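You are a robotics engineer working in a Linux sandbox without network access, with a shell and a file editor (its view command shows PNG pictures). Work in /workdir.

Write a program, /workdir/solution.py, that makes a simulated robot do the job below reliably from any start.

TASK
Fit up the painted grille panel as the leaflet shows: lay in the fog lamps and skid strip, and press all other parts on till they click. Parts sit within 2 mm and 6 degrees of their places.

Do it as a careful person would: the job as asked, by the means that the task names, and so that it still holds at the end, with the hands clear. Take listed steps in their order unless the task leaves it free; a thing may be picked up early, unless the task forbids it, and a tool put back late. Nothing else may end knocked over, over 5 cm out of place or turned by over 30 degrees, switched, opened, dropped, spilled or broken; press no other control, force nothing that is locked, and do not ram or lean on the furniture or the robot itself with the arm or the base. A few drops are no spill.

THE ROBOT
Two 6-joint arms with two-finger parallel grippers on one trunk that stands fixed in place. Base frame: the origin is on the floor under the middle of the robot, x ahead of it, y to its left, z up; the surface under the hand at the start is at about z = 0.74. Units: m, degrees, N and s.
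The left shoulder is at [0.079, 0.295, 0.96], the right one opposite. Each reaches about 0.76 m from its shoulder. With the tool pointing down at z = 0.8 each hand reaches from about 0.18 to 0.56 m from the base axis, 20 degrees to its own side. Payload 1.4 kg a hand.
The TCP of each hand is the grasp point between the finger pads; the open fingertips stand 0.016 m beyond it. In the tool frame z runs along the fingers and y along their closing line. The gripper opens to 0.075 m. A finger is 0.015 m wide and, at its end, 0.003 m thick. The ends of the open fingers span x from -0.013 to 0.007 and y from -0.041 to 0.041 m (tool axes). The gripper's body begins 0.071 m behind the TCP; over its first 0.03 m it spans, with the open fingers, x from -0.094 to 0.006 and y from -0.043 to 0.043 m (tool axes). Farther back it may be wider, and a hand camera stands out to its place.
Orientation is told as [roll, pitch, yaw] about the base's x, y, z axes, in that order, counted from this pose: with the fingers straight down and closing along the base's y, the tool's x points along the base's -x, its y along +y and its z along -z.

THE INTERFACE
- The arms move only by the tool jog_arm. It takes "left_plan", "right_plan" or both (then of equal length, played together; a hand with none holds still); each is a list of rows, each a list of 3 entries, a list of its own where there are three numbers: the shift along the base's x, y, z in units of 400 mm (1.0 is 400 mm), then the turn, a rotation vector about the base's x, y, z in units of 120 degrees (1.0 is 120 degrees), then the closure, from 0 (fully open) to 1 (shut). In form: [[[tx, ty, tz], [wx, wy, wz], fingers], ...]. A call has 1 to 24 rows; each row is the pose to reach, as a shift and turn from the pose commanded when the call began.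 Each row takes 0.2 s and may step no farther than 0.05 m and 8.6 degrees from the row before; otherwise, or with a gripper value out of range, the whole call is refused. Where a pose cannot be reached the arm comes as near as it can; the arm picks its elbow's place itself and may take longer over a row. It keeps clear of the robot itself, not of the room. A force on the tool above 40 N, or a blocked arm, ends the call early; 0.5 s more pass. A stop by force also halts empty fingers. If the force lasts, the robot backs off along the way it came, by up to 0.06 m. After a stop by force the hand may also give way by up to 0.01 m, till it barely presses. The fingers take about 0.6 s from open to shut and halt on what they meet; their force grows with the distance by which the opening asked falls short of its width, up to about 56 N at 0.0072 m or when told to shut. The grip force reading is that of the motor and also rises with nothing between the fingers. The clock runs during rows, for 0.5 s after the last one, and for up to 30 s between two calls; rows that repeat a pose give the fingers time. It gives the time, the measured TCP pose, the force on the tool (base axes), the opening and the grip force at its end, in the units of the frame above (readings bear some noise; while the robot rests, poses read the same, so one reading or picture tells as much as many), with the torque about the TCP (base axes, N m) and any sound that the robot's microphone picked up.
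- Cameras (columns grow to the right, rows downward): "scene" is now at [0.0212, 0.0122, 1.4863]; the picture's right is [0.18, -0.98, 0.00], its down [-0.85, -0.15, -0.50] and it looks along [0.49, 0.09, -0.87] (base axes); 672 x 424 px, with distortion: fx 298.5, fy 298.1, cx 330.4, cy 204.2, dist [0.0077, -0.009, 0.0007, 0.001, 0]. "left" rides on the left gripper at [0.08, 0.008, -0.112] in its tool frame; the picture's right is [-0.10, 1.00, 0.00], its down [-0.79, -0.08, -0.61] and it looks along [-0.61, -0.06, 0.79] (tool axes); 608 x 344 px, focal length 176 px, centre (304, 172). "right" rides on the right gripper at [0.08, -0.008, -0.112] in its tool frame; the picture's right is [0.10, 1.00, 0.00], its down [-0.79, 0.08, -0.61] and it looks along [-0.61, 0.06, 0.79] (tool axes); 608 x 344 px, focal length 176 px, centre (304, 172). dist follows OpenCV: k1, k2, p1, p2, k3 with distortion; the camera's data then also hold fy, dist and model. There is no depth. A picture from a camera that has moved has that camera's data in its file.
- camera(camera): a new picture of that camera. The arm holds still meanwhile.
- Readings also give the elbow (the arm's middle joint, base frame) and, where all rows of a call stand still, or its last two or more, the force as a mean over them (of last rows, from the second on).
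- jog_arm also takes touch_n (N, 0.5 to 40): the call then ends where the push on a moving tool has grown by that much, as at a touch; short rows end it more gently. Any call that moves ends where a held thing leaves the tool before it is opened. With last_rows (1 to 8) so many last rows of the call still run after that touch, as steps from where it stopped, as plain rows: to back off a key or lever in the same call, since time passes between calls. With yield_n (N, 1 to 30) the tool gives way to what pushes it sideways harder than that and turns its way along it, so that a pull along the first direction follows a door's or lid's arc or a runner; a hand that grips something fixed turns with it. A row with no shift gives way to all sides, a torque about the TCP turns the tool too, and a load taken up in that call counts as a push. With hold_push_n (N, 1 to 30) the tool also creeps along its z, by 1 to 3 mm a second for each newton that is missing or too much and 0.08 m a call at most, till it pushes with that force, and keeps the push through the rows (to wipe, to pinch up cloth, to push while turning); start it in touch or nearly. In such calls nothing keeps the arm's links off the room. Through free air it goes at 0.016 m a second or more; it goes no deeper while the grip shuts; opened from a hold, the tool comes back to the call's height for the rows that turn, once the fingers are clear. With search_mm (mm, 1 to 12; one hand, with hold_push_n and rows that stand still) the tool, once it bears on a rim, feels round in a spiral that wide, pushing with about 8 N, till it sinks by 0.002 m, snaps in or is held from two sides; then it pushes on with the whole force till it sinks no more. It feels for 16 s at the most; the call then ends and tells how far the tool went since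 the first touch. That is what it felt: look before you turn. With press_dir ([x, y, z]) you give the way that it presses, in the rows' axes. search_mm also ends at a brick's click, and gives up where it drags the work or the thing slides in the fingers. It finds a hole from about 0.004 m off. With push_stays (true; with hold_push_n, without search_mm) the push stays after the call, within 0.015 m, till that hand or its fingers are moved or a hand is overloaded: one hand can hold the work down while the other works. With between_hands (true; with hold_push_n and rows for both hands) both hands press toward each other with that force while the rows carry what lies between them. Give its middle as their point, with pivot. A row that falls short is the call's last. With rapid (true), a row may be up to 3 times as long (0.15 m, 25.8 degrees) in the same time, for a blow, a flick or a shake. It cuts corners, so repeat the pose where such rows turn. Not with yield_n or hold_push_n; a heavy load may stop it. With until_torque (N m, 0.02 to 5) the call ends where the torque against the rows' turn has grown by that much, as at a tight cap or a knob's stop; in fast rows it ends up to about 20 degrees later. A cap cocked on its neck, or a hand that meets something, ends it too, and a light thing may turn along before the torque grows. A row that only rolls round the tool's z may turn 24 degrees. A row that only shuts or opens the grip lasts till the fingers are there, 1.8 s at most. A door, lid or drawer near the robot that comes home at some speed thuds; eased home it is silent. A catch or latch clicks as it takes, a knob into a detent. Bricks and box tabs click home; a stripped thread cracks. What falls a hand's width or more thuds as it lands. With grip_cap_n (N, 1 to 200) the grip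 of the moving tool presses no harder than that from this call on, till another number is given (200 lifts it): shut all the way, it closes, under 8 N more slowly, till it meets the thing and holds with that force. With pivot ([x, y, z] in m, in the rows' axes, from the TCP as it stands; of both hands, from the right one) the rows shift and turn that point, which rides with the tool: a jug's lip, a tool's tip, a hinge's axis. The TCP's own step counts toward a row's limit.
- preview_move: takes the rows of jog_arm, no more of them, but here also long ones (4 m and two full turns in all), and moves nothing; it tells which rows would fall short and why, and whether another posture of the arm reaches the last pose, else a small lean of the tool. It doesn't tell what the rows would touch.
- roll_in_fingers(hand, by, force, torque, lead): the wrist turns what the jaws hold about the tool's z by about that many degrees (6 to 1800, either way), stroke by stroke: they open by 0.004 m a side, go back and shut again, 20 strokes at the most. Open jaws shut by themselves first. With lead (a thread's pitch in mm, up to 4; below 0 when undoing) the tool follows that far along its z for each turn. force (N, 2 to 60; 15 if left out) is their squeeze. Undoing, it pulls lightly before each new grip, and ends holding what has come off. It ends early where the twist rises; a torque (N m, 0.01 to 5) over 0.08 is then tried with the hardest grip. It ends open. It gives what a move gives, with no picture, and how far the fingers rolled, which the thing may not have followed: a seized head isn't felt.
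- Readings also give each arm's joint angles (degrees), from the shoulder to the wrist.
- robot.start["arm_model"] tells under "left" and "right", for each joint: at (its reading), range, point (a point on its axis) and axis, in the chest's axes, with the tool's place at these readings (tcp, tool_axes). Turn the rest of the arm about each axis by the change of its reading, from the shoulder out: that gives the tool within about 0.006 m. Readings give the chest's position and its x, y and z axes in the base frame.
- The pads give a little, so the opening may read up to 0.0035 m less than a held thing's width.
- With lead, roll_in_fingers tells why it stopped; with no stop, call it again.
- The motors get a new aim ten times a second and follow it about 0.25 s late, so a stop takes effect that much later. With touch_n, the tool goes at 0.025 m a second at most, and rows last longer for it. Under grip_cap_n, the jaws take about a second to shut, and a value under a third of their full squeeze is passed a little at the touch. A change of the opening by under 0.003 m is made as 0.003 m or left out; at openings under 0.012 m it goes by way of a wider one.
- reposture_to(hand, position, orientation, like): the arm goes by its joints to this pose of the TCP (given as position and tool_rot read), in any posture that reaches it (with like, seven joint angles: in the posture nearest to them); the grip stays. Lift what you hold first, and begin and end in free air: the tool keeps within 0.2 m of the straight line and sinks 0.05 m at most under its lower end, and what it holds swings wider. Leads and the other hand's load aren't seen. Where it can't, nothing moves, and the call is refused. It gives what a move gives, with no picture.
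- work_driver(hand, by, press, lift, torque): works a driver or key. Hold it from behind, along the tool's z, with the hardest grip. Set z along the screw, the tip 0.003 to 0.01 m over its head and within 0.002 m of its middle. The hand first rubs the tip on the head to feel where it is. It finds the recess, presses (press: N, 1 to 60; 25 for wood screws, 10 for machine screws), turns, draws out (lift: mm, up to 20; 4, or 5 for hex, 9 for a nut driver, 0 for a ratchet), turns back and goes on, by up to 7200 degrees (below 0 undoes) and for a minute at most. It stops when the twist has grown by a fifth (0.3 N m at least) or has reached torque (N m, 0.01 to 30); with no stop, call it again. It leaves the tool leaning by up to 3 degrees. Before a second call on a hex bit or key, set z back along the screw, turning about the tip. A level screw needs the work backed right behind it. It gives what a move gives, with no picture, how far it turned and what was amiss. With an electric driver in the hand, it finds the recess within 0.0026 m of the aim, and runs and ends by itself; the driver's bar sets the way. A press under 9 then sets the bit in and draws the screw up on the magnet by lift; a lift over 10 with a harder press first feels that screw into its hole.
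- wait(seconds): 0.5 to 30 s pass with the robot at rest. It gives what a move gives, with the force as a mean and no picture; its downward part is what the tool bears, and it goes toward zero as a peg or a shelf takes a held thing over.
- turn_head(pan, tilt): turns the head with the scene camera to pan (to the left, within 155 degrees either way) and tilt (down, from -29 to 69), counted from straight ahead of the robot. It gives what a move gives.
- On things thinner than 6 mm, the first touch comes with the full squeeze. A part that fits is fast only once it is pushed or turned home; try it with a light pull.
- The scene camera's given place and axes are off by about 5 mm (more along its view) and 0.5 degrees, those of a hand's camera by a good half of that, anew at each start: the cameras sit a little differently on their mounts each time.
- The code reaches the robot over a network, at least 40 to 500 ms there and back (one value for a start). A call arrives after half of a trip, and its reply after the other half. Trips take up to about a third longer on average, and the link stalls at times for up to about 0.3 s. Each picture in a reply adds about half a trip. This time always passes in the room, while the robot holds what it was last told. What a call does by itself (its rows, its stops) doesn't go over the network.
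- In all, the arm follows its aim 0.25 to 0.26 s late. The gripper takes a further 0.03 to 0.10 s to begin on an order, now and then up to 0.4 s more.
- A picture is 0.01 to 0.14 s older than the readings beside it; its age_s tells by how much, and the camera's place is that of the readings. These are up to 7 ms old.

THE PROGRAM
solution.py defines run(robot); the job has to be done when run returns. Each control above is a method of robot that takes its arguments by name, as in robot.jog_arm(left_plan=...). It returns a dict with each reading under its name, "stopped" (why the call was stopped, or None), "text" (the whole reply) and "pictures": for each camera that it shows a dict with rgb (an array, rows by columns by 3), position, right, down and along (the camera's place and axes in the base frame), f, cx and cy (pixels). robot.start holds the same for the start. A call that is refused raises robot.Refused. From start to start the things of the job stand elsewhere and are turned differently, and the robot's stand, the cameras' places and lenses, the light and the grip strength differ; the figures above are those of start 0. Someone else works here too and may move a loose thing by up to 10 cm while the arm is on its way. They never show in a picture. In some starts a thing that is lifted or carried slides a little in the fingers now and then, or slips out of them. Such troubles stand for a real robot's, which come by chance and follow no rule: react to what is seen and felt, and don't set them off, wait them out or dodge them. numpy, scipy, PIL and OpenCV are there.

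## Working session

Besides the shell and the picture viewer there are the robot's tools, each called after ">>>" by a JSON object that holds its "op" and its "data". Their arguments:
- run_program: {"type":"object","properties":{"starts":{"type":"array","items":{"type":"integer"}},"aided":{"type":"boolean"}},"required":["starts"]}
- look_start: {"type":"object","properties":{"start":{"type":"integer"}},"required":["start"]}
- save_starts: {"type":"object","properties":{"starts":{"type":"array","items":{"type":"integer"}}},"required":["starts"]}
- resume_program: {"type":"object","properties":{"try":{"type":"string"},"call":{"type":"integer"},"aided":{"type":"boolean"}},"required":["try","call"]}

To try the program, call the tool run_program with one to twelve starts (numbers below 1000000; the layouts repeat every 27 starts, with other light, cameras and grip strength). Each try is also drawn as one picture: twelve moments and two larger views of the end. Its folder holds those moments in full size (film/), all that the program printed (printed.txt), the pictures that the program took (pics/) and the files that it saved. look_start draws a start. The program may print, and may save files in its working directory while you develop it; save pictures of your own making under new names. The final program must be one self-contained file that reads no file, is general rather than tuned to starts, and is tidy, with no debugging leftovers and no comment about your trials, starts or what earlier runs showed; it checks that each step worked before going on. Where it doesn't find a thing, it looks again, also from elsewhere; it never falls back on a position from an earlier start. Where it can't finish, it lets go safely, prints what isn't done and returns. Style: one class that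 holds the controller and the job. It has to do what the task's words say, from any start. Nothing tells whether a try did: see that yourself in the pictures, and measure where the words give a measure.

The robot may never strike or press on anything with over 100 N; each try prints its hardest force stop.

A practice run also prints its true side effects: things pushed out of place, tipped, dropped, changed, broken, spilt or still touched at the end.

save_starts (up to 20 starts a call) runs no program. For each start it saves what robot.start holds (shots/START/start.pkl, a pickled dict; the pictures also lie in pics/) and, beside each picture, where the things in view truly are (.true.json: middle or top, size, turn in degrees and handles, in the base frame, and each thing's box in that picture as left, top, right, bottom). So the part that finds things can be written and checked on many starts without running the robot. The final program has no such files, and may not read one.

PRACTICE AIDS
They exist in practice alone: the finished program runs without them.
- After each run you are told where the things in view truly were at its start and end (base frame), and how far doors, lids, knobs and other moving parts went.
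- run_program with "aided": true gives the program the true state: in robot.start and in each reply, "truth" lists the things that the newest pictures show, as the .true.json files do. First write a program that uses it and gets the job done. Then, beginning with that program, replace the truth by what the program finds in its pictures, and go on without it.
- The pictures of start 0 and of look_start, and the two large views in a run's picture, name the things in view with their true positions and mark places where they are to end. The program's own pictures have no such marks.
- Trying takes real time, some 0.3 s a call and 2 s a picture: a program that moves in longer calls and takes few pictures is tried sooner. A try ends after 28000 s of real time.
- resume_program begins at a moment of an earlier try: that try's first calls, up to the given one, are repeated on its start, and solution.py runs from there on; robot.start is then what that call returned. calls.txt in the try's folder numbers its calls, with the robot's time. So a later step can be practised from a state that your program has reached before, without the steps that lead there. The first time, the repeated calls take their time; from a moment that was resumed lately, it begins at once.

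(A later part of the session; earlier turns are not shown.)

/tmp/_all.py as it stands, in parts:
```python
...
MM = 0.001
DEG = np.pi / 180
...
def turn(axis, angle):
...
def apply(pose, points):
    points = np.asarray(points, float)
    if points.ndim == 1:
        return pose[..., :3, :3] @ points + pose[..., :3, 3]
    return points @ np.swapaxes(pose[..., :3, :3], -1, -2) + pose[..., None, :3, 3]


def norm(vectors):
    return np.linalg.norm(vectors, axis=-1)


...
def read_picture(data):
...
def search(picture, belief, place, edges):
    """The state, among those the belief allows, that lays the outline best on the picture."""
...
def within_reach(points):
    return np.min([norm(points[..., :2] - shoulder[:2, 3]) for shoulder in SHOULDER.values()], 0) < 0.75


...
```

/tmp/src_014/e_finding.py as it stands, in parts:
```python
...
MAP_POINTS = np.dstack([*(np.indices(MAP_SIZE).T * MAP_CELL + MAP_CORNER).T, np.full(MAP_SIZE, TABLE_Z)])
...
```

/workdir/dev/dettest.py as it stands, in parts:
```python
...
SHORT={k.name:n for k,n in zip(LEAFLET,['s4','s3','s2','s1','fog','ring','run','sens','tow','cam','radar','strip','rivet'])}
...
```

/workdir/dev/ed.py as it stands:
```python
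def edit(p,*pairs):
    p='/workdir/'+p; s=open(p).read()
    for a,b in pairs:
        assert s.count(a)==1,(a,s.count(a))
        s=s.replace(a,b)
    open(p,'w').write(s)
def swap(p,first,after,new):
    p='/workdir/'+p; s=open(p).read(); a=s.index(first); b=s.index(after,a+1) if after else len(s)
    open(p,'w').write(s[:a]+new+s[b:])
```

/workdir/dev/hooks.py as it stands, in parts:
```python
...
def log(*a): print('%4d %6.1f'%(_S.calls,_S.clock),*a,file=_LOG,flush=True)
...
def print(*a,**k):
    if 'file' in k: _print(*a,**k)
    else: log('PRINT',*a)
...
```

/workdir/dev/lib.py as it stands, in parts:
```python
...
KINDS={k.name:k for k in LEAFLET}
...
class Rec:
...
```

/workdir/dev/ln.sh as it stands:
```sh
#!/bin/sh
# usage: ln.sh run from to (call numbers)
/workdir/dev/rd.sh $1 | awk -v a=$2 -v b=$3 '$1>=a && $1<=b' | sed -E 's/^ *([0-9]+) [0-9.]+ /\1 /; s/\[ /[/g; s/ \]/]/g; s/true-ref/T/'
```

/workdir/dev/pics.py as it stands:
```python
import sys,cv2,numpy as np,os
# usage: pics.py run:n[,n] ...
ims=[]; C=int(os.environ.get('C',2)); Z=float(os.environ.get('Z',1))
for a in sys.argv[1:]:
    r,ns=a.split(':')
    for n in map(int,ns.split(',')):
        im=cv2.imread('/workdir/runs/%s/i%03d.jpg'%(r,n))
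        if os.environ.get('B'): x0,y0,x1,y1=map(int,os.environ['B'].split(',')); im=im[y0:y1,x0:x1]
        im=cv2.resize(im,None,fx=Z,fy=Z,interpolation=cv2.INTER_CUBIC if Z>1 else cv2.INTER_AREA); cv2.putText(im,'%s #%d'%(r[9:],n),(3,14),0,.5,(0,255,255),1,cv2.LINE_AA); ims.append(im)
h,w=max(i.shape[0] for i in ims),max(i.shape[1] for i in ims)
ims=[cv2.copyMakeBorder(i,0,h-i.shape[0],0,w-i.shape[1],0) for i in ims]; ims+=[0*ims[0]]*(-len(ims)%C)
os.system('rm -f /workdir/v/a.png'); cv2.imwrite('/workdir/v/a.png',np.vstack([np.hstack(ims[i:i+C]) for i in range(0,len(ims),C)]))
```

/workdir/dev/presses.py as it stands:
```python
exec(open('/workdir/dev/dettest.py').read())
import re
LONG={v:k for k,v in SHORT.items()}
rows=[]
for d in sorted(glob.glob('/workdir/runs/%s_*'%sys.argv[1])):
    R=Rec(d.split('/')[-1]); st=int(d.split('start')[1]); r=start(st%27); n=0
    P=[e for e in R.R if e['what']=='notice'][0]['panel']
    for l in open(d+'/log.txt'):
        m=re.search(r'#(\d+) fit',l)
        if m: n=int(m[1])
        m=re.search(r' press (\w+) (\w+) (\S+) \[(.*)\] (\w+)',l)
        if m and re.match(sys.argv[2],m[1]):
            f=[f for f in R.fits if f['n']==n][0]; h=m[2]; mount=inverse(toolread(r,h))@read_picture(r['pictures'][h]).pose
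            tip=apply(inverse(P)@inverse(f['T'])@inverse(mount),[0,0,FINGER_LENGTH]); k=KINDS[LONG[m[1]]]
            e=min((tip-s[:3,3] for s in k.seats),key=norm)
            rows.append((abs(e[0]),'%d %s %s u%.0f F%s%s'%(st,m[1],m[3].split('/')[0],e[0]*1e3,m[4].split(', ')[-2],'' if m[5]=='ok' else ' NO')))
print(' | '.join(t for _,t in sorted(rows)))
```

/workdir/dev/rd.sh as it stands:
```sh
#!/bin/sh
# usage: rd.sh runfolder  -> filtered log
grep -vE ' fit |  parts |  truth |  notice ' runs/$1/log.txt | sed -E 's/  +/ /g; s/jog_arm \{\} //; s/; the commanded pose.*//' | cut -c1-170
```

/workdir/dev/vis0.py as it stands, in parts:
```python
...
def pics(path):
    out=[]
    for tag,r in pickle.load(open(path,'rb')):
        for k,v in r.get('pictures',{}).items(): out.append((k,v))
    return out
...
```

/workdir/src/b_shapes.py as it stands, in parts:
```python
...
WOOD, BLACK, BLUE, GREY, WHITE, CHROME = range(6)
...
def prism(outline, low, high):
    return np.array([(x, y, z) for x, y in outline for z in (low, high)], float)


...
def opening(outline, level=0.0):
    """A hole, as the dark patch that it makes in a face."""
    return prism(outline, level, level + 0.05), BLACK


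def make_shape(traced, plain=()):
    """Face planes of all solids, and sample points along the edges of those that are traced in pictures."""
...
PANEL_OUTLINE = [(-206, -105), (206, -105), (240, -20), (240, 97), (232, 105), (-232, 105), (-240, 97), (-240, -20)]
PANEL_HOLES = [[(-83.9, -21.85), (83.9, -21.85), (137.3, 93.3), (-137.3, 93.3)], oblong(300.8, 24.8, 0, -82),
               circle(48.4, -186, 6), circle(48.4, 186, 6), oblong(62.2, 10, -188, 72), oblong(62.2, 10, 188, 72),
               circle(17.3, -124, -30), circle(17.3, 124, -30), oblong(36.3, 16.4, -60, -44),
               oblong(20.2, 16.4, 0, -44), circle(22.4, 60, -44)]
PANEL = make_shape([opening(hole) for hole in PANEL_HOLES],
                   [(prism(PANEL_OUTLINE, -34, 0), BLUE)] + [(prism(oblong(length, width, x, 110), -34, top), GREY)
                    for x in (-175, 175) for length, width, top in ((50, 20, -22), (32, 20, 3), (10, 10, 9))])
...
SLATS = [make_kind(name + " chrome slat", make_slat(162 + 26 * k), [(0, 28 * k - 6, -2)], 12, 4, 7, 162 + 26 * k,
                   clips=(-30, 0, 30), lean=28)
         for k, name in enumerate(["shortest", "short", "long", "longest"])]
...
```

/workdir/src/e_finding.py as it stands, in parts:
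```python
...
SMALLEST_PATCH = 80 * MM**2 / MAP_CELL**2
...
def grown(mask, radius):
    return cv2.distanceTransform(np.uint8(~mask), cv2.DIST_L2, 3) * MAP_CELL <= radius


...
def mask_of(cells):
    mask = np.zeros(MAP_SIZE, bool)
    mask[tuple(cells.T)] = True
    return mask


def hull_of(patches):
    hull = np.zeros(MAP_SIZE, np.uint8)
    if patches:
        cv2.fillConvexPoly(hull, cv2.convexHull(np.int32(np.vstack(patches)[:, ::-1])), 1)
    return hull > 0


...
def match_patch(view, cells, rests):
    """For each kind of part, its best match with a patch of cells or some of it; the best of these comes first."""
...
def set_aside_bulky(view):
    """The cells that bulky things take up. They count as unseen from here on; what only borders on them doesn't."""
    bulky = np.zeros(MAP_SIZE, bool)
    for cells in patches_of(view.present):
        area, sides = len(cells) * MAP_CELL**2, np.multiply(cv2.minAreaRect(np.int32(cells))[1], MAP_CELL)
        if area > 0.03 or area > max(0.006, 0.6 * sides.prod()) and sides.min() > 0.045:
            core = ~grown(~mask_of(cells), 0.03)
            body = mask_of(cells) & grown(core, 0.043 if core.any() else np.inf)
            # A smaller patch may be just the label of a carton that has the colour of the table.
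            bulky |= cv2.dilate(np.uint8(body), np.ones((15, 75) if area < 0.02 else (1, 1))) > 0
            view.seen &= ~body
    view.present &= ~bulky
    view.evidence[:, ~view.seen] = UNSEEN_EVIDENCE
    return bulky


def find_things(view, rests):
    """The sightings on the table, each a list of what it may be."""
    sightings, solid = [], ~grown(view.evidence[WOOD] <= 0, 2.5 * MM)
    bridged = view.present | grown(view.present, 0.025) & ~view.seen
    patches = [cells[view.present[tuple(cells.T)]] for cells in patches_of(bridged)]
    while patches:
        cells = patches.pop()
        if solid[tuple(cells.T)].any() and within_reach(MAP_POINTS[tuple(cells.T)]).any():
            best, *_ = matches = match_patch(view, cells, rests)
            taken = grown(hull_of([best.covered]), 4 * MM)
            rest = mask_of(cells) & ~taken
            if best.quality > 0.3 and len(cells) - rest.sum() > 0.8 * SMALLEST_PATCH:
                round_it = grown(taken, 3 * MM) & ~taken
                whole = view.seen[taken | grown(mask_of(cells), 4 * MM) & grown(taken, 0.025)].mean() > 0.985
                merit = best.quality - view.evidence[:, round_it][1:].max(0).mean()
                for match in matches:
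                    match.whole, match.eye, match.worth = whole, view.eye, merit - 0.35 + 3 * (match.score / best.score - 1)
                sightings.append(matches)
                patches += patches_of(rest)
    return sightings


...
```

View /workdir/v/a.png

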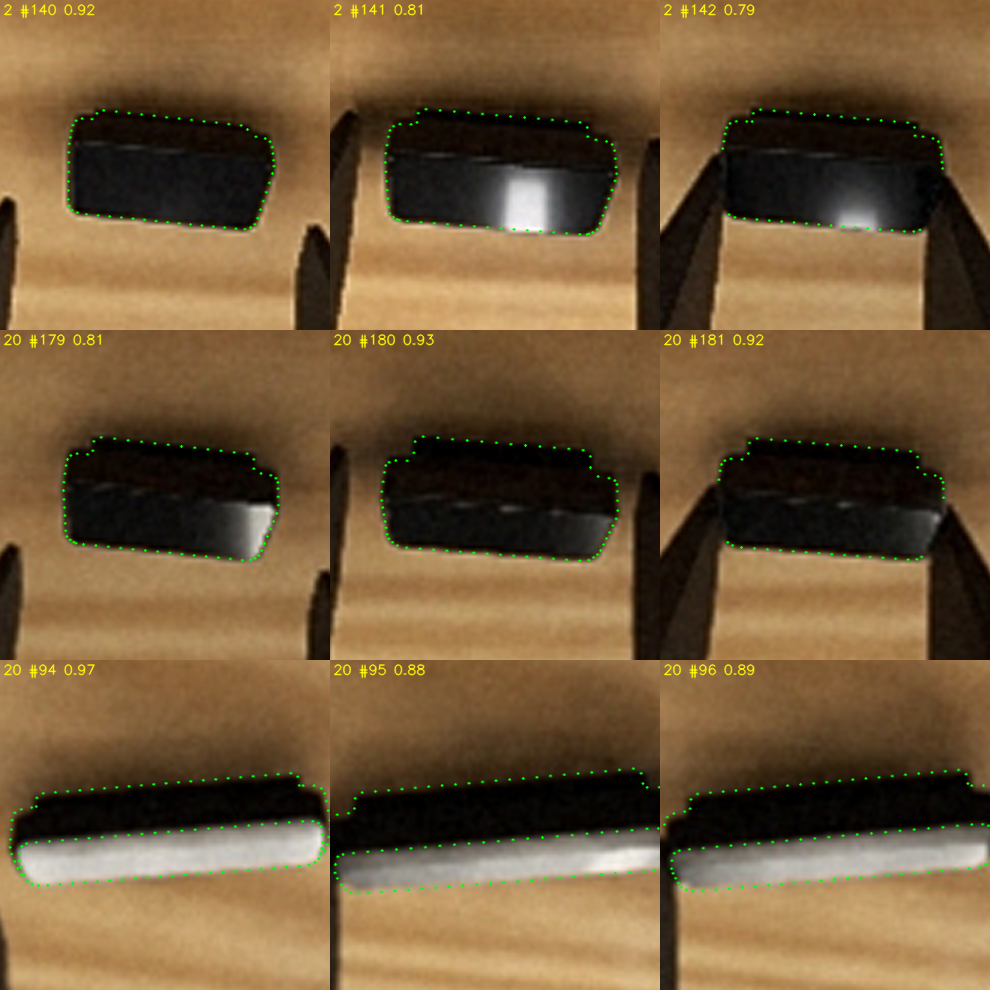

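```bash
cd /workdir && grep -E "#(18[2-9]|9[7-9]|10[0-3]|16[1-5]) fit" runs/018_start20/log.txt | awk '{print $3,$7,$9,$11}' | tr '\n' ';'; echo; dev/ln.sh 018_start20 745 760 | cut -c1-130; cat dev/lib.py | cut -c1-220
```

```text
#97 0.69 152 2.5;#98 0.65 127 2.2;#99 0.66 122 3.4;#100 0.64 124 3.1;#101 0.69 136 3.0;#102 0.63 118 2.7;#103 0.64 121 1.8;#161 0.94 217 1.1;#162 0.93 209 1.5;#163 0.92 203 2.4;#164 0.92 204 1.0;#165 0.92 202 1.4;#182 0.93 494 1.6;#183 0.92 465 1.3;#184 0.92 432 2.0;#185 0.93 419 1.8;#186 0.91 430 1.8;#187 0.91 435 1.5;#188 0.92 435 1.3;#189 0.90 427 1.5;
746 picked #206 gap 23.0 grip [0. -0.1 0.5 -0. -0.6 0.1] T [1.6 -2.9 1.1] yaw 74 tilt 0
748 #207 at [0.8 -1. 23.7 -0.3 0. -0.3] Fz 1 T [0.8 -2.9 25.5] yaw 84 tilt 1
750 #208 at [-0.8 -0.7 13.2 -0.3 0.1 -0.1] Fz 1 T [1.8 -0.9 15.5] yaw 84 tilt 1
752 #209 at [-0.1 0.5 6.5 -0.1 0.1 0.2] Fz 6 T [2.8 -1.9 7.5] yaw 84 tilt 1
754 #210 at [0.8 2.3 6.9 0.2 0.1 0.2] Fz 6 T [3.8 -3.9 8.5] yaw 84 tilt 1
756 #211 at [0.9 -0.2 0.2 -0.2 -0.1 -0.2] Fz 5 T [1.8 -2.9 1.5] yaw 84 tilt 1
757 inserted radar
"""dev: load the src pieces into one namespace, with a tap on trace()"""
import glob,pickle,json,time,sys,os
_src=''.join(open(f).read() for f in sorted(glob.glob('/workdir/src/[a-y]_*.py')))
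_src=_src.replace("    fit.share = fit.length /","    fit.dbg=(edges,targets,weight,misfit(state),project(picture, apply(place(state), edges.points)))\n    fit.share = fit.length /")
open('/tmp/_all.py','w').write(_src)
exec(compile(_src,'/tmp/_all.py','exec'))
np.set_printoptions(precision=2,suppress=True,linewidth=200)
def save(n,im): cv2.imwrite('/workdir/v/'+n+'.png',np.clip(im,0,255).astype(np.uint8)[...,::-1] if im.ndim==3 else im)
def toolread(r,h):
    T=shift(*r[h+'_position']); T[:3,:3]=Rotation.from_euler('xyz',r[h+'_tool_rot'],degrees=True).as_matrix(); return T@FINGERS_DOWN
def oldlog(st):
    D=f'/workdir/runs/006_start{st}'; L=pickle.load(open(D+'/log.pkl','rb'))
    for i,(t,r) in enumerate(L):
        if t.startswith('cam'): yield t,(lambda r=r:read_picture(list(pickle.load(open(D+'/'+r['pictures'],'rb')).values())[0])),L[i-1][1]
def start(st): return pickle.load(open(f'/workdir/shots/{st}/start.pkl','rb'))
def truth(st): return json.load(open(f'/workdir/shots/{st}/pics/000_scene.true.json'))['things']
def draw(pic,fits,box=None,z=2,size=None):
    if box is None: box=(0,0,pic.rgb.shape[1],pic.rgb.shape[0])
    x0,y0,x1,y1=[int(v) for v in box]
    if size: z=size/(x1-x0)
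    M=np.array([[z,0,(0.5-x0)*z-.5],[0,z,(0.5-y0)*z-.5]])
    im=cv2.warpAffine(pic.rgb,M,(int(round((x1-x0)*z)),int(round((y1-y0)*z))),flags=cv2.INTER_CUBIC).clip(0,255).astype(np.uint8)
    for f in fits:
        if not hasattr(f,'dbg'): continue
        e,t,w,r,px=f.dbg
        for p,ww,rr,w0 in zip(px,w,r,e.weight):
            q=M@[*p,1]; cv2.circle(im,(int(q[0]*16),int(q[1]*16)),12,(0,255,0) if abs(rr)<1 and ww>.3*w0 else (255,0,0),-1,cv2.LINE_AA,4)
    return im
def grid(ims,n):
    ims=list(ims)+[np.zeros_like(ims[0])]*(-len(ims)%n)
    return np.vstack([np.hstack(ims[i:i+n]) for i in range(0,len(ims),n)])
KINDS={k.name:k for k in LEAFLET}
def truth_parts(T):
    out=[]
    for t in T:
        k=KINDS.get(t['name'])
        if k: out.append(SimpleNamespace(kind=k,tilt=k.tilt,pose=lying(k,*t['centre'][:2],t['yaw']*DEG,k.tilt),seat=None))
    return out
def rpy(T): return Rotation.from_matrix((T@FINGERS_DOWN)[:3,:3]).as_euler('xyz',degrees=True).round().astype(int)
SHAPES={k.name:k.shape for k in LEAFLET+[BLOCK]}; SHAPES.update({'panel':PANEL,'palm':PALM,'f1':FINGERS[1],'f-1':FINGERS[-1]})
class Rec:
    def __init__(s,name):
        s.d='/workdir/runs/'+name; s.R=pickle.load(open(s.d+'/rec.pkl','rb')); s.pics={r['n']:r for r in s.R if r['what']=='pic'}; s.fits=[r for r in s.R if r['what']=='fit']
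    def pic(s,n): return read_picture(dict(s.pics[n]['data'],rgb=cv2.imread(s.d+'/i%03d.jpg'%n)[...,::-1]))
def bod(L): return [(SHAPES[n],p) for n,p in L if n in SHAPES]
def asfit(pic,f,key='T'):
    e=outline(pic,moved(f[key],bod(f['bodies'])),bod(f['others'])); px=project(pic,e.points)
    return SimpleNamespace(dbg=(e,px,e.weight,0*e.weight,px))
def label(im,t): im=np.ascontiguousarray(im); cv2.putText(im,str(t),(3,14),0,.45,(255,255,0),1,cv2.LINE_AA); return im
def crop(pic,f,fits,half=45,size=300,t=''):
    c=project(pic,apply(f['T'],bod(f['bodies'])[0][0].centre)); c=np.clip(c,30,[578,314]); return label(draw(pic,fits,(c[0]-half,c[1]-half,int(c[0]-half)+2*half,int(c[1]-half)+2*half),size=size),t)
def plot(series,w=300,h=200,t='',lim=None):
    im=np.full((h,w,3),255,np.uint8); A=np.vstack([np.column_stack(s) for s in series]); lo,hi=(A.min(0),A.max(0)) if lim is None else np.array(lim,float)
    for s,c in zip(series,[(200,0,0),(0,0,220),(0,150,0),(200,120,0),(0,0,0),(150,0,150)]*9):
        P=((np.column_stack(s)-lo)/(hi-lo+1e-9)*[w-20,-(h-36)]+[10,h-16]).astype(np.int32); cv2.polylines(im,[P],False,c,1,cv2.LINE_AA)
        for p in P: cv2.circle(im,tuple(int(v) for v in p),2,c,-1)
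    cv2.putText(im,'%s y %.2f..%.2f'%(t,lo[1],hi[1]),(3,12),0,.4,(0,0,0),1,cv2.LINE_AA); cv2.putText(im,'x %.2f..%.2f'%(lo[0],hi[0]),(3,h-3),0,.4,(0,0,0),1,cv2.LINE_AA); im[:,-1]=0; im[-1]=0; return im
def picjoints(R,n):
    h=R.pics[n]['cam']; st=int(R.d.split('start')[1])%27; r=start(st)
    mount=inverse(toolread(r,h))@read_picture(r['pictures'][h]).pose
    T=read_picture(dict(R.pics[n]['data'],rgb=np.zeros((2,2,3)))).pose@inverse(mount)
    return h,T,backward(inverse(SHOULDER[h])@T)
```

```bash
cd /workdir && cat > dev/sunk.py <<'E'
import re,sys,glob,numpy as np,collections
np.set_printoptions(precision=2,suppress=True,linewidth=200)
# believed offset of the part once it has sunk, along the hand's heading / closing line
rows=[]
for run in sys.argv[1].split(','):
  for f in sorted(glob.glob('/workdir/runs/%s_start*/log.txt'%run)):
    st=f.split('start')[1].split('/')[0]; A=[]; tries=[]
    for l in open(f):
        if ' PLAN ' in l:
            k=l.split()[3]; g=np.array(re.findall(r'\[(.*?)\]',l)[2].split(),float); A=[]
            if ' seat ' in l: tries=[t for t in tries if t[0]==k]+[(k,g,A)]
        m=re.search(r'#(\d+) at \[(.*?)\].*true-ref \[(.*?)\] yaw (\S+)',l)
        if m and abs(float(m[2].split()[0]))<12 and abs(float(m[2].split()[1]))<12: A.append((np.array(m[2].split(),float),np.array(m[3].split(),float),float(m[4])))
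        if ' inserted ' in l and len(A)>2 and k not in('strip',):
            ref=A[-1][1]
            for k,g,B in tries:
                if len(B)<3 or abs(g[0])>3: continue
                best=None
                for q in np.radians(np.arange(0,360,15) if k in('fog','ring','sens','tow') else B[-1][2]+np.array([0,180])):
                    Q=np.array([[np.cos(q),-np.sin(q),0],[np.sin(q),np.cos(q),0],[0,0,1]])
                    if k in('fog','ring','sens','tow'): q=np.radians(g[2]); Q=np.array([[np.cos(q),-np.sin(q),0],[np.sin(q),np.cos(q),0],[0,0,1]])
                    E=np.array([t-ref*[1,1,0]-Q@a[:3] for a,t,_ in B]); v=E.var(0).sum()
                    if best is None or v<best[0]: best=(v,E)
                c,s=np.cos(np.radians(g[2])),np.sin(np.radians(g[2])); R=np.array([[c,s,0],[-s,c,0],[0,0,1]])
                rows.append((k,st,g[1],len(B)-2,*(R@best[1][1:].mean(0)),g[2]))
            tries=[]
for k in sorted({r[0] for r in rows}):
    X=np.array([r[2:] for r in rows if r[0]==k]); M=np.column_stack([np.ones(len(X)),X[:,0]/30])
    print('%-6s n%2d'%(k,len(X)),'dips',' '.join('%d@%d:%.1f'%(d,p,x) for p,d,x in sorted(map(tuple,X[:,:3]))),'| y sd %.1f z %.1f'%(X[:,3].std(),X[:,4].mean()))
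X=np.array([r[2:] for r in rows if r[0]!='cam']); M=np.column_stack([np.ones(len(X)),X[:,0]/30]); c=np.linalg.lstsq(M,X[:,2:5],rcond=None)[0]; print(c.T,'resid',(X[:,2:5]-M@c).std(0),'raw',np.sqrt((X[:,2:5]**2).mean(0)))
E
python3 dev/sunk.py 018; python3 dev/sunk.py 017 | tail -3
```

```text
cam    n 5 dips 1@-60:-0.4 2@-56:-0.4 1@-52:-0.8 1@-52:-0.5 1@-52:-0.3 | y sd 0.3 z -0.9
fog    n12 dips 1@-48:-2.1 1@-44:-4.7 1@-44:-3.9 1@-40:-3.4 5@-36:-4.1 1@0:-1.9 1@0:-1.8 1@0:-1.5 1@0:-1.2 1@0:-1.2 1@0:-0.9 1@4:-1.9 | y sd 0.5 z -0.2
radar  n 9 dips 3@-32:-1.8 4@-32:-2.0 14@-28:-2.3 14@-28:-0.8 14@-24:-1.7 1@-16:-1.3 14@-16:-2.8 1@-4:-0.6 3@0:-0.8 | y sd 0.4 z 0.6
ring   n12 dips 1@-48:-1.9 1@-40:-1.3 1@-32:-0.6 1@0:-0.8 1@0:-0.5 1@0:-0.4 1@0:0.0 2@0:0.1 3@0:-0.7 8@0:-2.4 1@4:-0.2 2@4:-0.3 | y sd 0.3 z 1.6
run    n13 dips 8@-40:-0.5 3@-36:-2.1 1@-28:0.0 4@-28:-0.1 5@-28:-0.9 1@-24:-0.9 11@-24:-1.8 1@-16:-0.2 1@-4:-0.5 1@0:-0.3 2@0:0.1 1@4:0.3 2@16:0.6 | y sd 0.5 z 0.2
s1     n 6 dips 1@-32:1.0 1@-24:-0.8 1@-20:-1.3 2@-12:-1.0 1@-8:-0.9 2@12:-0.0 | y sd 0.3 z 0.7
s2     n 6 dips 1@-32:-0.6 1@-24:-2.3 1@-16:-1.7 1@-12:-1.0 1@0:-0.4 1@12:0.0 | y sd 0.2 z 0.3
s3     n 7 dips 2@-36:0.2 2@-36:0.8 1@-32:-1.3 1@-24:-1.1 1@-24:-0.5 1@-20:-2.1 2@12:0.1 | y sd 0.4 z 0.7
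s4     n 5 dips 2@-36:-2.0 3@-36:-2.6 3@-36:0.3 1@-8:-1.2 1@0:-1.5 | y sd 0.5 z 0.9
sens   n11 dips 1@-36:-2.7 1@-36:-1.3 2@-36:-1.9 1@-32:-1.6 1@-24:-1.5 1@0:-0.5 1@0:-0.3 1@0:-0.3 1@0:-0.2 1@0:0.4 2@0:-1.4 | y sd 0.3 z 0.3
tow    n 5 dips 1@0:-0.5 4@0:0.1 1@4:-0.8 1@8:0.5 1@12:1.0 | y sd 0.5 z 1.9
[[-0.56  0.94]
 [-0.02  0.05]
 [ 0.91  0.61]] resid [0.96 0.43 0.81] raw [1.51 0.44 1.07]
[[-0.65  0.95]
 [ 0.04  0.02]
 [ 0.94  0.63]] resid [1.16 0.98 0.91] raw [1.68 0.98 1.2 ]
```

```bash
cd /workdir && cat > dev/felt.py <<'E'
import re,sys,glob,numpy as np,collections
np.set_printoptions(precision=2,suppress=True,linewidth=200)
STUB=dict(fog=16,ring=12,run=8,sens=12,tow=8,cam=11,radar=8,rivet=19.5,s1=7,s2=7,s3=7,s4=7,strip=3)
rows=[];rim=[]
for run in sys.argv[1].split(','):
  for f in sorted(glob.glob('/workdir/runs/%s_start*/log.txt'%run)):
    for l in open(f):
        if ' PLAN ' in l:
            k=l.split()[3]; g=np.array(re.findall(r'\[(.*?)\]',l)[1].split(),float); e=np.array(re.findall(r'\[(.*?)\]',l)[2].split(),float); felt=np.nan; s=None; seat=' seat ' in l
        m=re.search(r'felt (\S+)',l)
        if m: felt=float(m[1])
        m=re.search(r'sight #.*true-ref \[(.*?)\]',l)
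        if m: s=np.array(m[1].split(),float)
        m=re.search(r'picked #.*grip \[(.*?)\] true-ref \[(.*?)\]',l)
        if m and s is not None and seat:
            c,n=np.cos(np.radians(g[2])),np.sin(np.radians(g[2])); R=np.array([[c,n,0],[-n,c,0],[0,0,1]])
            rows.append((k,g[1],felt,*(R@(np.array(m[2].split(),float)-s)),*np.array(m[1].split(),float)[[0,2,4]]))
        m=re.search(r'#(\d+) at \[(.*?)\] Fz (\S+)(.*true-ref \[(.*?)\])?',l)
        if m and seat:
            z=float(m[2].split()[2])-STUB[k]
            if abs(z)<2.5 and float(m[3])>2 and k[0:2] not in('s1','s2','s3','s4','st','ri'): rim.append((e[1],z,float(m[5].split()[2])-STUB[k] if m[5] else np.nan))
X=np.array([r[1:] for r in rows]); rim=np.array(rim)
print('pitch n | felt, picked T - sight T (x y z), grip x z pitch | rim believed, true')
for lo,hi in((-60,-33),(-32,-21),(-20,-5),(-4,4),(5,40)):
    s=(X[:,0]>=lo)&(X[:,0]<=hi); r=(rim[:,0]>=lo)&(rim[:,0]<=hi); print(lo,s.sum(),np.nanmedian(X[s,1:],0),'sd',np.nanstd(X[s,1]).round(2),'|',r.sum(),np.nanmean(rim[r,1:],0))
for k in sorted({r[0] for r in rows}): print(k,np.nanmean([r[1:] for r in rows if r[0]==k],0))
E
python3 dev/felt.py 018
```

```text
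pitch n | felt, picked T - sight T (x y z), grip x z pitch | rim believed, true
-60 18 [ 0.3  -0.37  0.01 -0.1  -0.35  0.15 -0.2 ] sd 1.05 | 15 [-0.31 -0.7 ]
-32 25 [ 0.05 -0.21 -0.18  0.6   0.1   0.3  -0.3 ] sd 0.57 | 67 [-0.38  0.04]
-20 14 [ 0.1  -0.34 -0.2   0.1  -0.05 -0.3  -0.15] sd 0.59 | 14 [-1.63 -0.21]
-4 34 [-0.2  -0.27 -0.03  0.35  0.1   0.65 -0.05] sd 1.53 | 3 [-1.1  -0.17]
5 12 [ 0.9   0.01 -0.18  0.3   0.15  0.7   0.25] sd 1.14 | 1 [0.9 0.5]
cam [35.6   1.84  0.26  0.09  0.24  0.38 -0.02  0.58]
fog [-17.33   0.34  -0.81  -0.06  -0.37  -0.43   0.29  -0.53]
radar [-20.    -0.32  -0.48   0.14   0.59  -0.16   0.47  -0.48]
ring [-9.33  0.85 -0.24 -0.23  0.31 -0.06  0.86  0.92]
run [-16.     0.08  -0.2   -0.07   1.2   -0.1    0.08  -0.17]
s1 [-14.     0.43  -0.02   0.23   0.22  -0.17  -0.07  -0.08]
s2 [-14.86   0.23  -0.3   -0.08   0.23   0.04   0.39  -0.13]
s3 [-24.5    0.17   0.08  -0.03   0.14   0.15   0.6   -0.04]
s4 [-21.09   0.96   0.17  -0.42   0.1    0.33   0.44  -0.31]
sens [-14.91   0.1   -0.54   0.08   0.25  -0.08   0.39  -0.88]
strip [-9.   -0.65 -0.18 -0.31 -0.1  -0.23 -0.8  -0.03]
tow [ 4.8  -0.42 -1.14 -0.08  1.96 -0.8   1.9  -0.64]
```

```bash
cd /workdir && cat > dev/lifted.py <<'E'
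exec(open('/workdir/dev/dettest.py').read())
import re,collections
LONG={v:k for k,v in SHORT.items()}; D=collections.defaultdict(list)
for d in sorted(glob.glob('/workdir/runs/%s_*'%sys.argv[1])):
    R=Rec(d.split('/')[-1])
    for l in open(d+'/log.txt'):
        if ' PLAN ' in l:
            k=l.split()[3]; b=re.findall(r'\[(.*?)\]',l); at=np.array(b[0].split(),float)*MM; g=np.array(b[1].split(),float); seat=' seat ' in l
        m=re.search(r'picked #(\d+)',l)
        if m and seat:
            n=int(m[1]); T=[[t for t in R.pics[i]['truth'] if t['name']==LONG[k] and norm(t['centre'][:2]-at)<.03] for i in(n-1,n)]
            F=[[f for f in R.fits if f['n']==i and f['name']==LONG[k]] for i in(n-1,n)]
            if all(T) and all(F):
                dz=(np.array(T[1][0]['centre'])-T[0][0]['centre'])*1e3
                cam=[np.array(R.pics[i]['data']['position']) for i in(n-1,n)]
                P=[apply(read_picture(dict(R.pics[i]['data'],rgb=np.zeros((2,2,3)))).pose@f[0]['T'],KINDS[LONG[k]].shape.centre) for i,f in zip((n-1,n),F)]
                Q=turn('z',-g[2]*DEG)[:3,:3]
                D[k].append([*(Q@dz),*(Q@(P[1]-P[0])*1e3),T[1][0]['tilt']-T[0][0]['tilt']])
for k,v in D.items(): print(k,len(v),np.mean(v,0),'sd',np.std(v,0))
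E
python3 dev/lifted.py 01[78]
```

```text
s4 24 [-0.01 -0.41  0.    0.1  -0.09  0.27  0.  ] sd [0.38 1.18 0.   1.13 1.31 0.38 0.  ]
s3 21 [ 0.2  -0.16  0.19  0.12 -0.15  0.31  0.19] sd [0.43 1.02 0.39 0.72 1.31 0.39 0.39]
s2 19 [ 0.09 -0.62  0.16  0.09 -0.41  0.22  0.  ] sd [0.43 0.82 0.36 0.8  1.03 0.31 0.  ]
s1 16 [-0.   -0.24  0.   -0.35 -0.2   0.02  0.  ] sd [0.13 0.65 0.   0.72 1.03 0.33 0.  ]
fog 32 [-0.05 -0.25  0.03  0.34 -0.24  0.43  0.  ] sd [1.2  0.71 0.17 1.05 1.1  0.48 0.  ]
ring 32 [ 0.06 -0.17  0.34  0.5  -0.09  0.05  0.  ] sd [0.57 1.15 0.69 1.27 1.21 0.87 0.  ]
run 35 [ 0.18 -0.07  1.03  0.23 -0.44  0.12  0.26] sd [0.63 1.05 0.17 1.06 0.89 0.38 0.6 ]
sens 31 [-0.03 -0.18  0.45  0.35  0.13  0.34  0.13] sd [0.45 0.93 0.87 1.18 1.5  0.5  0.42]
tow 16 [-0.04 -0.09  1.13  0.65  0.09  0.22  0.06] sd [0.38 0.95 0.86 0.85 1.46 0.34 0.24]
cam 14 [-0.04 -0.2   0.14 -0.45 -0.18  0.03  0.  ] sd [0.53 0.73 0.35 0.91 0.75 0.3  0.  ]
radar 21 [-0.09 -0.15  0.9   0.8   0.32  0.38  0.  ] sd [0.53 1.01 0.92 0.92 1.16 0.42 0.  ]
strip 14 [-0.27 -0.23  0.    0.37 -0.06  0.29  0.  ] sd [0.46 0.67 0.   0.46 0.81 0.21 0.  ]
```

```bash
cd /workdir && python3 dev/presses.py 01[78] 's[1-4]' | tr '|' '\n' | awk '{u=$4; sub(/u-?/,"",u); if (u+0>20) printf "%s |",$0}'; echo; dev/ln.sh 018_start20 768 840 | cut -c1-330; grep -E "notice #21[3-9]" runs/018_start20/log.txt | cut -c1-200
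```

```text
 20 s4 L28 u21 F12  | 20 s2 L24 u22 F19  | 20 s3 L24 u23 F19  | 20 s2 L25 u23 F17  | 6 s4 L24 u24 F19  | 23 s2 L20 u24 F34 NO  | 22 s4 L37 u26 F21 NO  | 5 s3 L32 u26 F18  | 5 s4 L37 u27 F18  | 12 s3 L0 u28 F33 NO  | 10 s4 L24 u28 F10  | 5 s2 L28 u28 F18  | 3 s4 L33 u-29 F13  | 3 s1 L20 u-30 F19  | 3 s3 L29 u-30 F29 NO  | 3 s3 L36 u-30 F18  | 3 s2 L24 u-30 F12  | 2 s4 L28 u-30 F11  | 12 s3 L0 u-30 F31 NO  | 14 s3 L20 u-32 F17  | 4 s2 L8 u35 F11  | 17 s4 L21 u-36 F18  | 4 s3 L12 u39 F14  | 14 s4 L24 u-40 F19  | 23 s2 L20 u51 F31 NO  | 23 s2 L12 u57 F32 NO  | 23 s2 L8 u58 F32 NO  | 20 s3 L25 u60 F33  | 23 s3 L20 u64 F33  | 20 s4 L24 u69 F23  | 14 s4 L12 u-72 F32 NO  | 23 s4 L24 u-76 F26  | 14 s4 L24 u-77 F31 NO  | 14 s4 L20 u-77 F34 NO  | 14 s4 L24 u-78 F32 NO  | 4 s4 L24 u78 F31 |
774 PLAN strip right cost 99 at [621. -193.5] [2 18 -103] -> [2 18 79] w24 STOP [285.8 -61.3] #213 T [2. -0.5 -0.] yaw -104 tilt 0
778 sight #214 [-11.9 -2.7 41.3 0.2 -0.1 0.2] T [0.6 -2.9 -0.] yaw -104 tilt 0
784 felt 0.4 True
785 sight #215 [0.6 2. -3.4 -0.6 -0.2 -0.1] T [0.6 -3. -0.] yaw -104 tilt 0
790 picked #215 gap 23.2 grip [0.4 0. 0. -0. 0.2 -0.] T [2. -3.3 0.] yaw -104 tilt 0
794 #216 at [-4.1 0.8 15.5 0.2 0.3 0.4] Fz -0 T [3.2 1.3 17.] yaw 79 tilt 1
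814 SURVEY #220 {'strip': -1, 'rivet': -2} extra 1 block 1
814 LOOKROUND skid strip
824 F [1.1, 1.4, 0.6] w 0.0323 right hand out of reach, approached as far as the arm can: row 6 (row 6: the arm would meet the robot's body; short by 0.035 m and 
824 PRINT Trouble: the right arm was held up (out of reach).
827 F [-0.2, -1.4, -2.3] w 0.0413 right hand out of reach, approached as far as the arm can: row 4 (row 4: the arm would meet the robot's body; short by 0.003 m a
827 PRINT Trouble: the right arm was held up (out of reach).
834 SURVEY #224 {'strip': -1, 'rivet': -2} extra 1 block 1
834 LOOKROUND skid strip
837 Traceback (most recent call last):
837 END fitted 15 clicks 13 fails 5 real 1286 cpu 77
 774 1513.4   notice #213 strip(0.62,-0.19)p0.8 rivet(0.42,-0.46)p1.0 rivet(0.38,-0.38)w1.5 | extra 
 803 1586.1   notice #217 rivet(0.38,-0.37)w0.9 | extra 
 808 1605.6   notice #218 rivet(0.42,-0.46)w1.4 rivet(0.38,-0.38)w1.4 rivet(0.27,-0.19)p0.4 | extra 
 810 1610.4   notice #219 rivet(0.27,-0.17)p0.2 | extra 
```

```bash
cd /workdir && grep -E "^ *82[47] .*out of reach," runs/018_start20/log.txt | cut -c60-420; OMP_NUM_THREADS=1 Z=.7 timeout 300 python3 dev/notice.py 018_start20:217,218,219,220; cp v/a.png v/b.png; Z=.9 python3 dev/pics.py 018_start20:217,218,219,220
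```

```text
t hand out of reach, approached as far as the arm can: row 6 (row 6: the arm would meet the robot's body; short by 0.035 m and 1.0 degrees)
ight hand out of reach, approached as far as the arm can: row 4 (row 4: the arm would meet the robot's body; short by 0.003 m and 2.0 degrees)
018_start20 217 rivet(0.383,-0.373)w0.9 rivet(0.373,-0.131)p0.6
018_start20 218 strip(0.711,-0.098)p0.6 rivet(0.419,-0.458)w1.4 rivet(0.384,-0.375)w1.4 rivet(0.273,-0.194)p0.4
018_start20 219 rivet(0.275,-0.171)p0.2
018_start20 220 rivet(0.417,-0.456)w1.2 rivet(0.384,-0.375)w1.3 rivet(0.372,-0.131)p0.5
```

View /workdir/v/a.png

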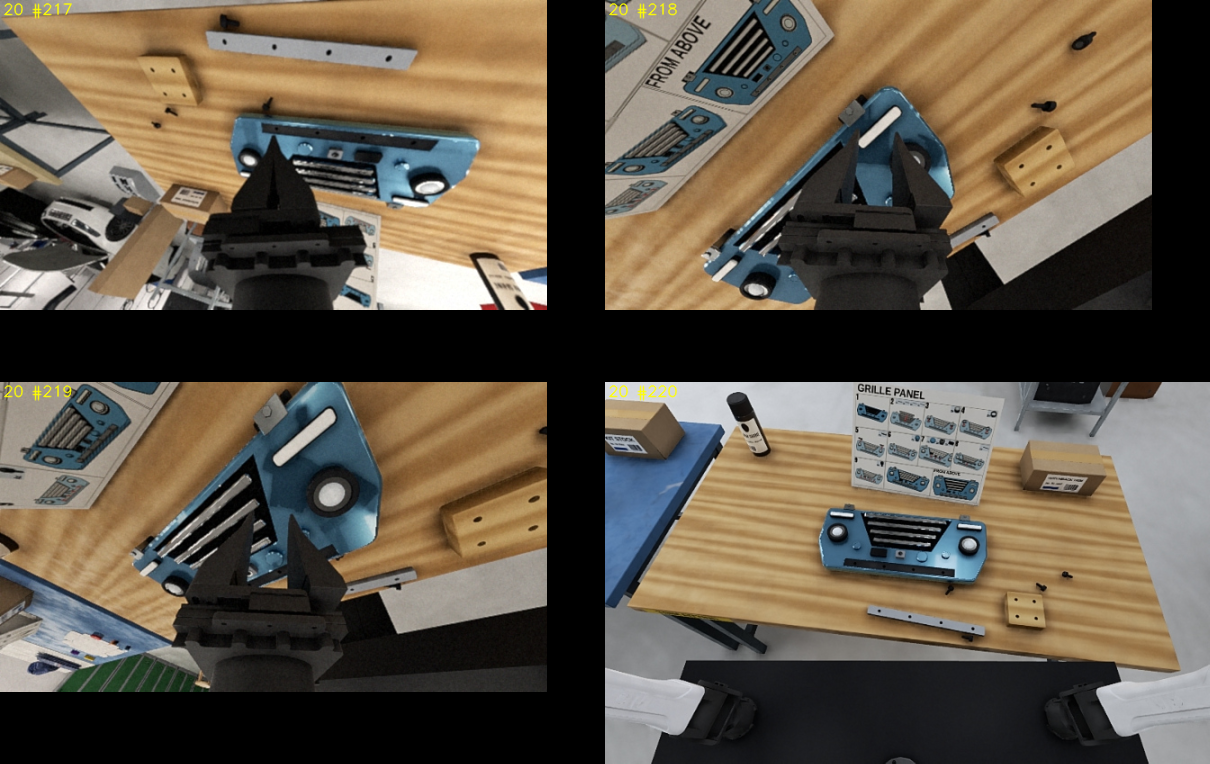

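View /workdir/v/b.png

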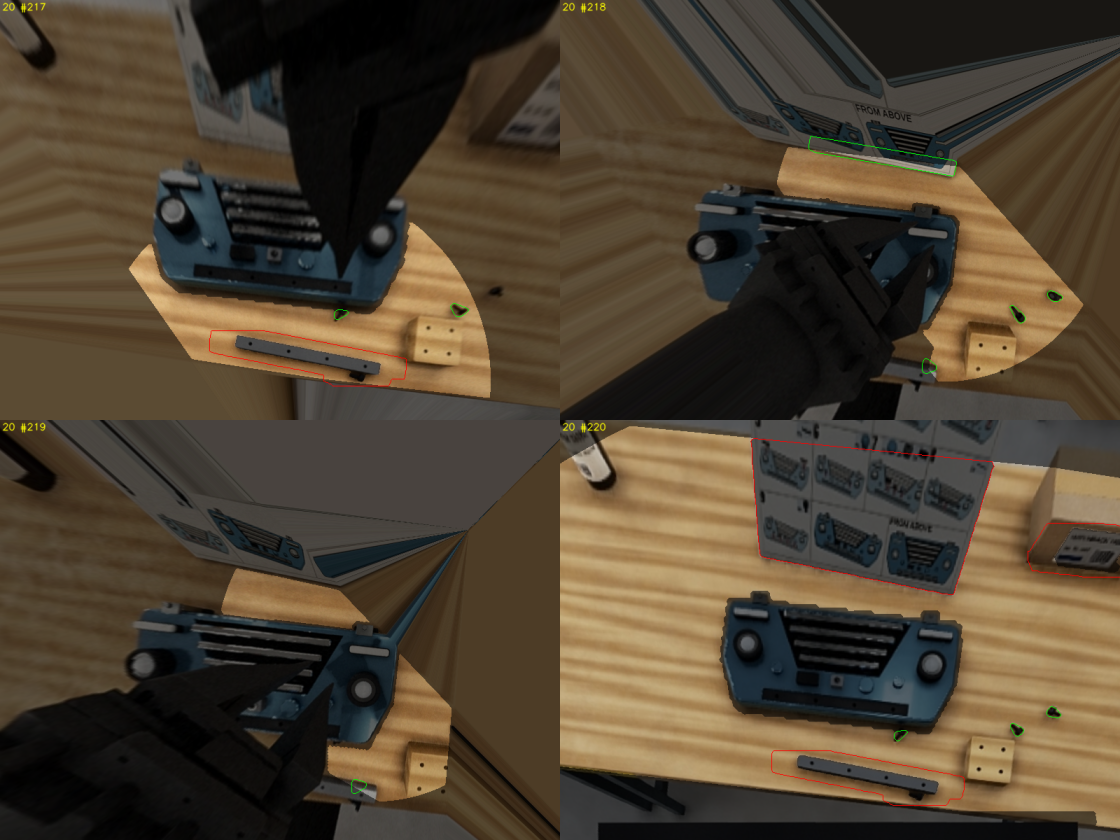

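```bash
cd /workdir && cp -r src src_018 && cat > /tmp/e1.py <<'E'
exec(open('/workdir/dev/ed.py').read())
edit('/workdir/src/e_finding.py',
("""        if solid[tuple(cells.T)].any() and within_reach(MAP_POINTS[tuple(cells.T)]).any():
            best, *_ = matches = match_patch(view, cells, rests)
            taken = grown(hull_of([best.covered]), 4 * MM)
            rest = mask_of(cells) & ~taken
            if best.quality > 0.3 and len(cells) - rest.sum() > 0.8 * SMALLEST_PATCH:
""","""        likely = len(cells) > SMALLEST_PATCH and solid[tuple(cells.T)].any() and within_reach(MAP_POINTS[tuple(cells.T)]).any()
        matches = match_patch(view, cells, rests) if likely else []
        if matches and matches[0].quality > 0.3:
            best = matches[0]
            taken = grown(hull_of([best.covered]), 4 * MM)
            rest = mask_of(cells) & ~taken
            if len(cells) - rest.sum() > 0.8 * SMALLEST_PATCH:
"""),
("if area > 0.03 or area > max(0.006, 0.6 * sides.prod()) and sides.min() > 0.045:","if area > min(max(0.006, 0.6 * sides.prod(), 0.045 * sides.max()), 0.03):"),
)
edit('/workdir/src/b_shapes.py',
("""PANEL = make_shape([opening(hole) for hole in PANEL_HOLES],
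                   [(prism(PANEL_OUTLINE, -34, 0), BLUE)]""","""RIM_LEVEL = -0.7  # the rounded rims show a little below the panel's top
PANEL = make_shape([opening(hole, RIM_LEVEL) for hole in PANEL_HOLES],
                   [(prism(PANEL_OUTLINE, -34, RIM_LEVEL), BLUE)]"""),
("clips=(-30, 0, 30)","clips=range(-60, 61, 15)"))
E
python3 /tmp/e1.py; cat dev/plantest.py; dev/ln.sh 018_start3 598 626 | cut -c1-170; python3 dev/pics.py 018_start3:140,141,142,143
```

```text
exec(open('/workdir/dev/dettest.py').read())
LAY=pickle.load(open('/workdir/dev/layouts.pkl','rb'))
def arms():
    r=start(0)
    A=[SimpleNamespace(name=n,belief=new_belief(STATE_SIGMA),play=0.,parked=False,mount=inverse(toolread(r,n))@read_picture(r['pictures'][n]).pose) for n in SHOULDER]
    for a in A: a.belief.mean[GIVE]=GIVE_MEAN
    return A
def world(st): return LAY[st][0],truth_parts(LAY[st][1])
TAB=(MAP_POINTS[...,0]>.24)&(abs(MAP_POINTS[...,1])<.5)
def room_for(P,parts,q): return make_room([(PANEL,P)]+[(x.kind.shape,x.pose) for x in parts if x is not q],np.zeros(MAP_SIZE,np.float32),TAB,[])
def ang(T): return 'lean%.0f/sl%.0f'%(np.arccos(min(-T[2,2],1))/DEG,np.arcsin(T[2,1])/DEG)
if __name__=='__main__':
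  A=arms(); TH=float(os.environ.get('TH',70))
  for st in map(int,sys.argv[1:]):
    P,parts=world(st)
    for kind in LEAFLET:
        for k,q in enumerate(sorted([x for x in parts if x.kind is kind],key=lambda x:-x.pose[1,3])):
            t=time.time(); seat=P@kind.seats[k]; pl=plan_carry(A,room_for(P,parts,q),q,seat)
            T=q.pose@pl.approach
            if pl.cost>TH or pl.width>.07: print(st,SHORT[kind.name],q.pose[:2,3],'cost %.0f'%pl.cost,pl.arm.name[0],'w%.0f'%(pl.width*1e3),ang(T),'el%.0f'%(joints_for(pl.arm,T)[2]/DEG),'->',ang(pl.end@pl.grip),'seat' if pl.seat is not None else pl.end[:2,3],'%.1fs'%(time.time()-t),flush=True)
            q.pose=seat
601 PLAN sens left cost 488 at [696. 1.5] [-41 0 81] -> [-41 0 56] w27 STOP [379.2 108.3] #140 T [1. -0.5 -0.5] yaw -162 tilt 0
607 sight #141 [-0.4 17.2 25.1 0.3 -0.4 0.1] T [-0.6 1.1 -0.5] yaw -162 tilt 0
610 felt 19.8 False
612 sight #142 [-1.5 14.2 19. 0.8 -0.3 -0.2] T [12.4 -3.9 -0.5] yaw -162 tilt 0
617 felt 6.3 True
618 sight #143 [9.4 -3.4 2. -0.2 0.6 0.2] T [11.3 -2.2 -0.5] yaw -162 tilt 0
622 PRINT Trouble: the fingers missed the parking sensor.Traceback (most recent call last):
  File "/tmp/e1.py", line 2, in <module>
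    edit('/workdir/src/e_finding.py',
    ~~~~^^^^^^^^^^^^^^^^^^^^^^^^^^^^^
    ("""        if solid[tuple(cells.T)].any() and within_reach(MAP_POINTS[tuple(cells.T)]).any():
    ^^^^^^^^^^^^^^^^^^^^^^^^^^^^^^^^^^^^^^^^^^^^^^^^^^^^^^^^^^^^^^^^^^^^^^^^^^^^^^^^^^^^^^^^^^^^^^
    ...<12 lines>...
    ("if area > 0.03 or area > max(0.006, 0.6 * sides.prod()) and sides.min() > 0.045:","if area > min(max(0.006, 0.6 * sides.prod(), 0.045 * sides.max()), 0.03):"),
    ^^^^^^^^^^^^^^^^^^^^^^^^^^^^^^^^^^^^^^^^^^^^^^^^^^^^^^^^^^^^^^^^^^^^^^^^^^^^^^^^^^^^^^^^^^^^^^^^^^^^^^^^^^^^^^^^^^^^^^^^^^^^^^^^^^^^^^^^^^^^^^^^^^^^^^^^^^^^^^^^^
    )
    ^
  File "<string>", line 2, in edit
FileNotFoundError: [Errno 2] No such file or directory: '/workdir//workdir/src/e_finding.py'
```

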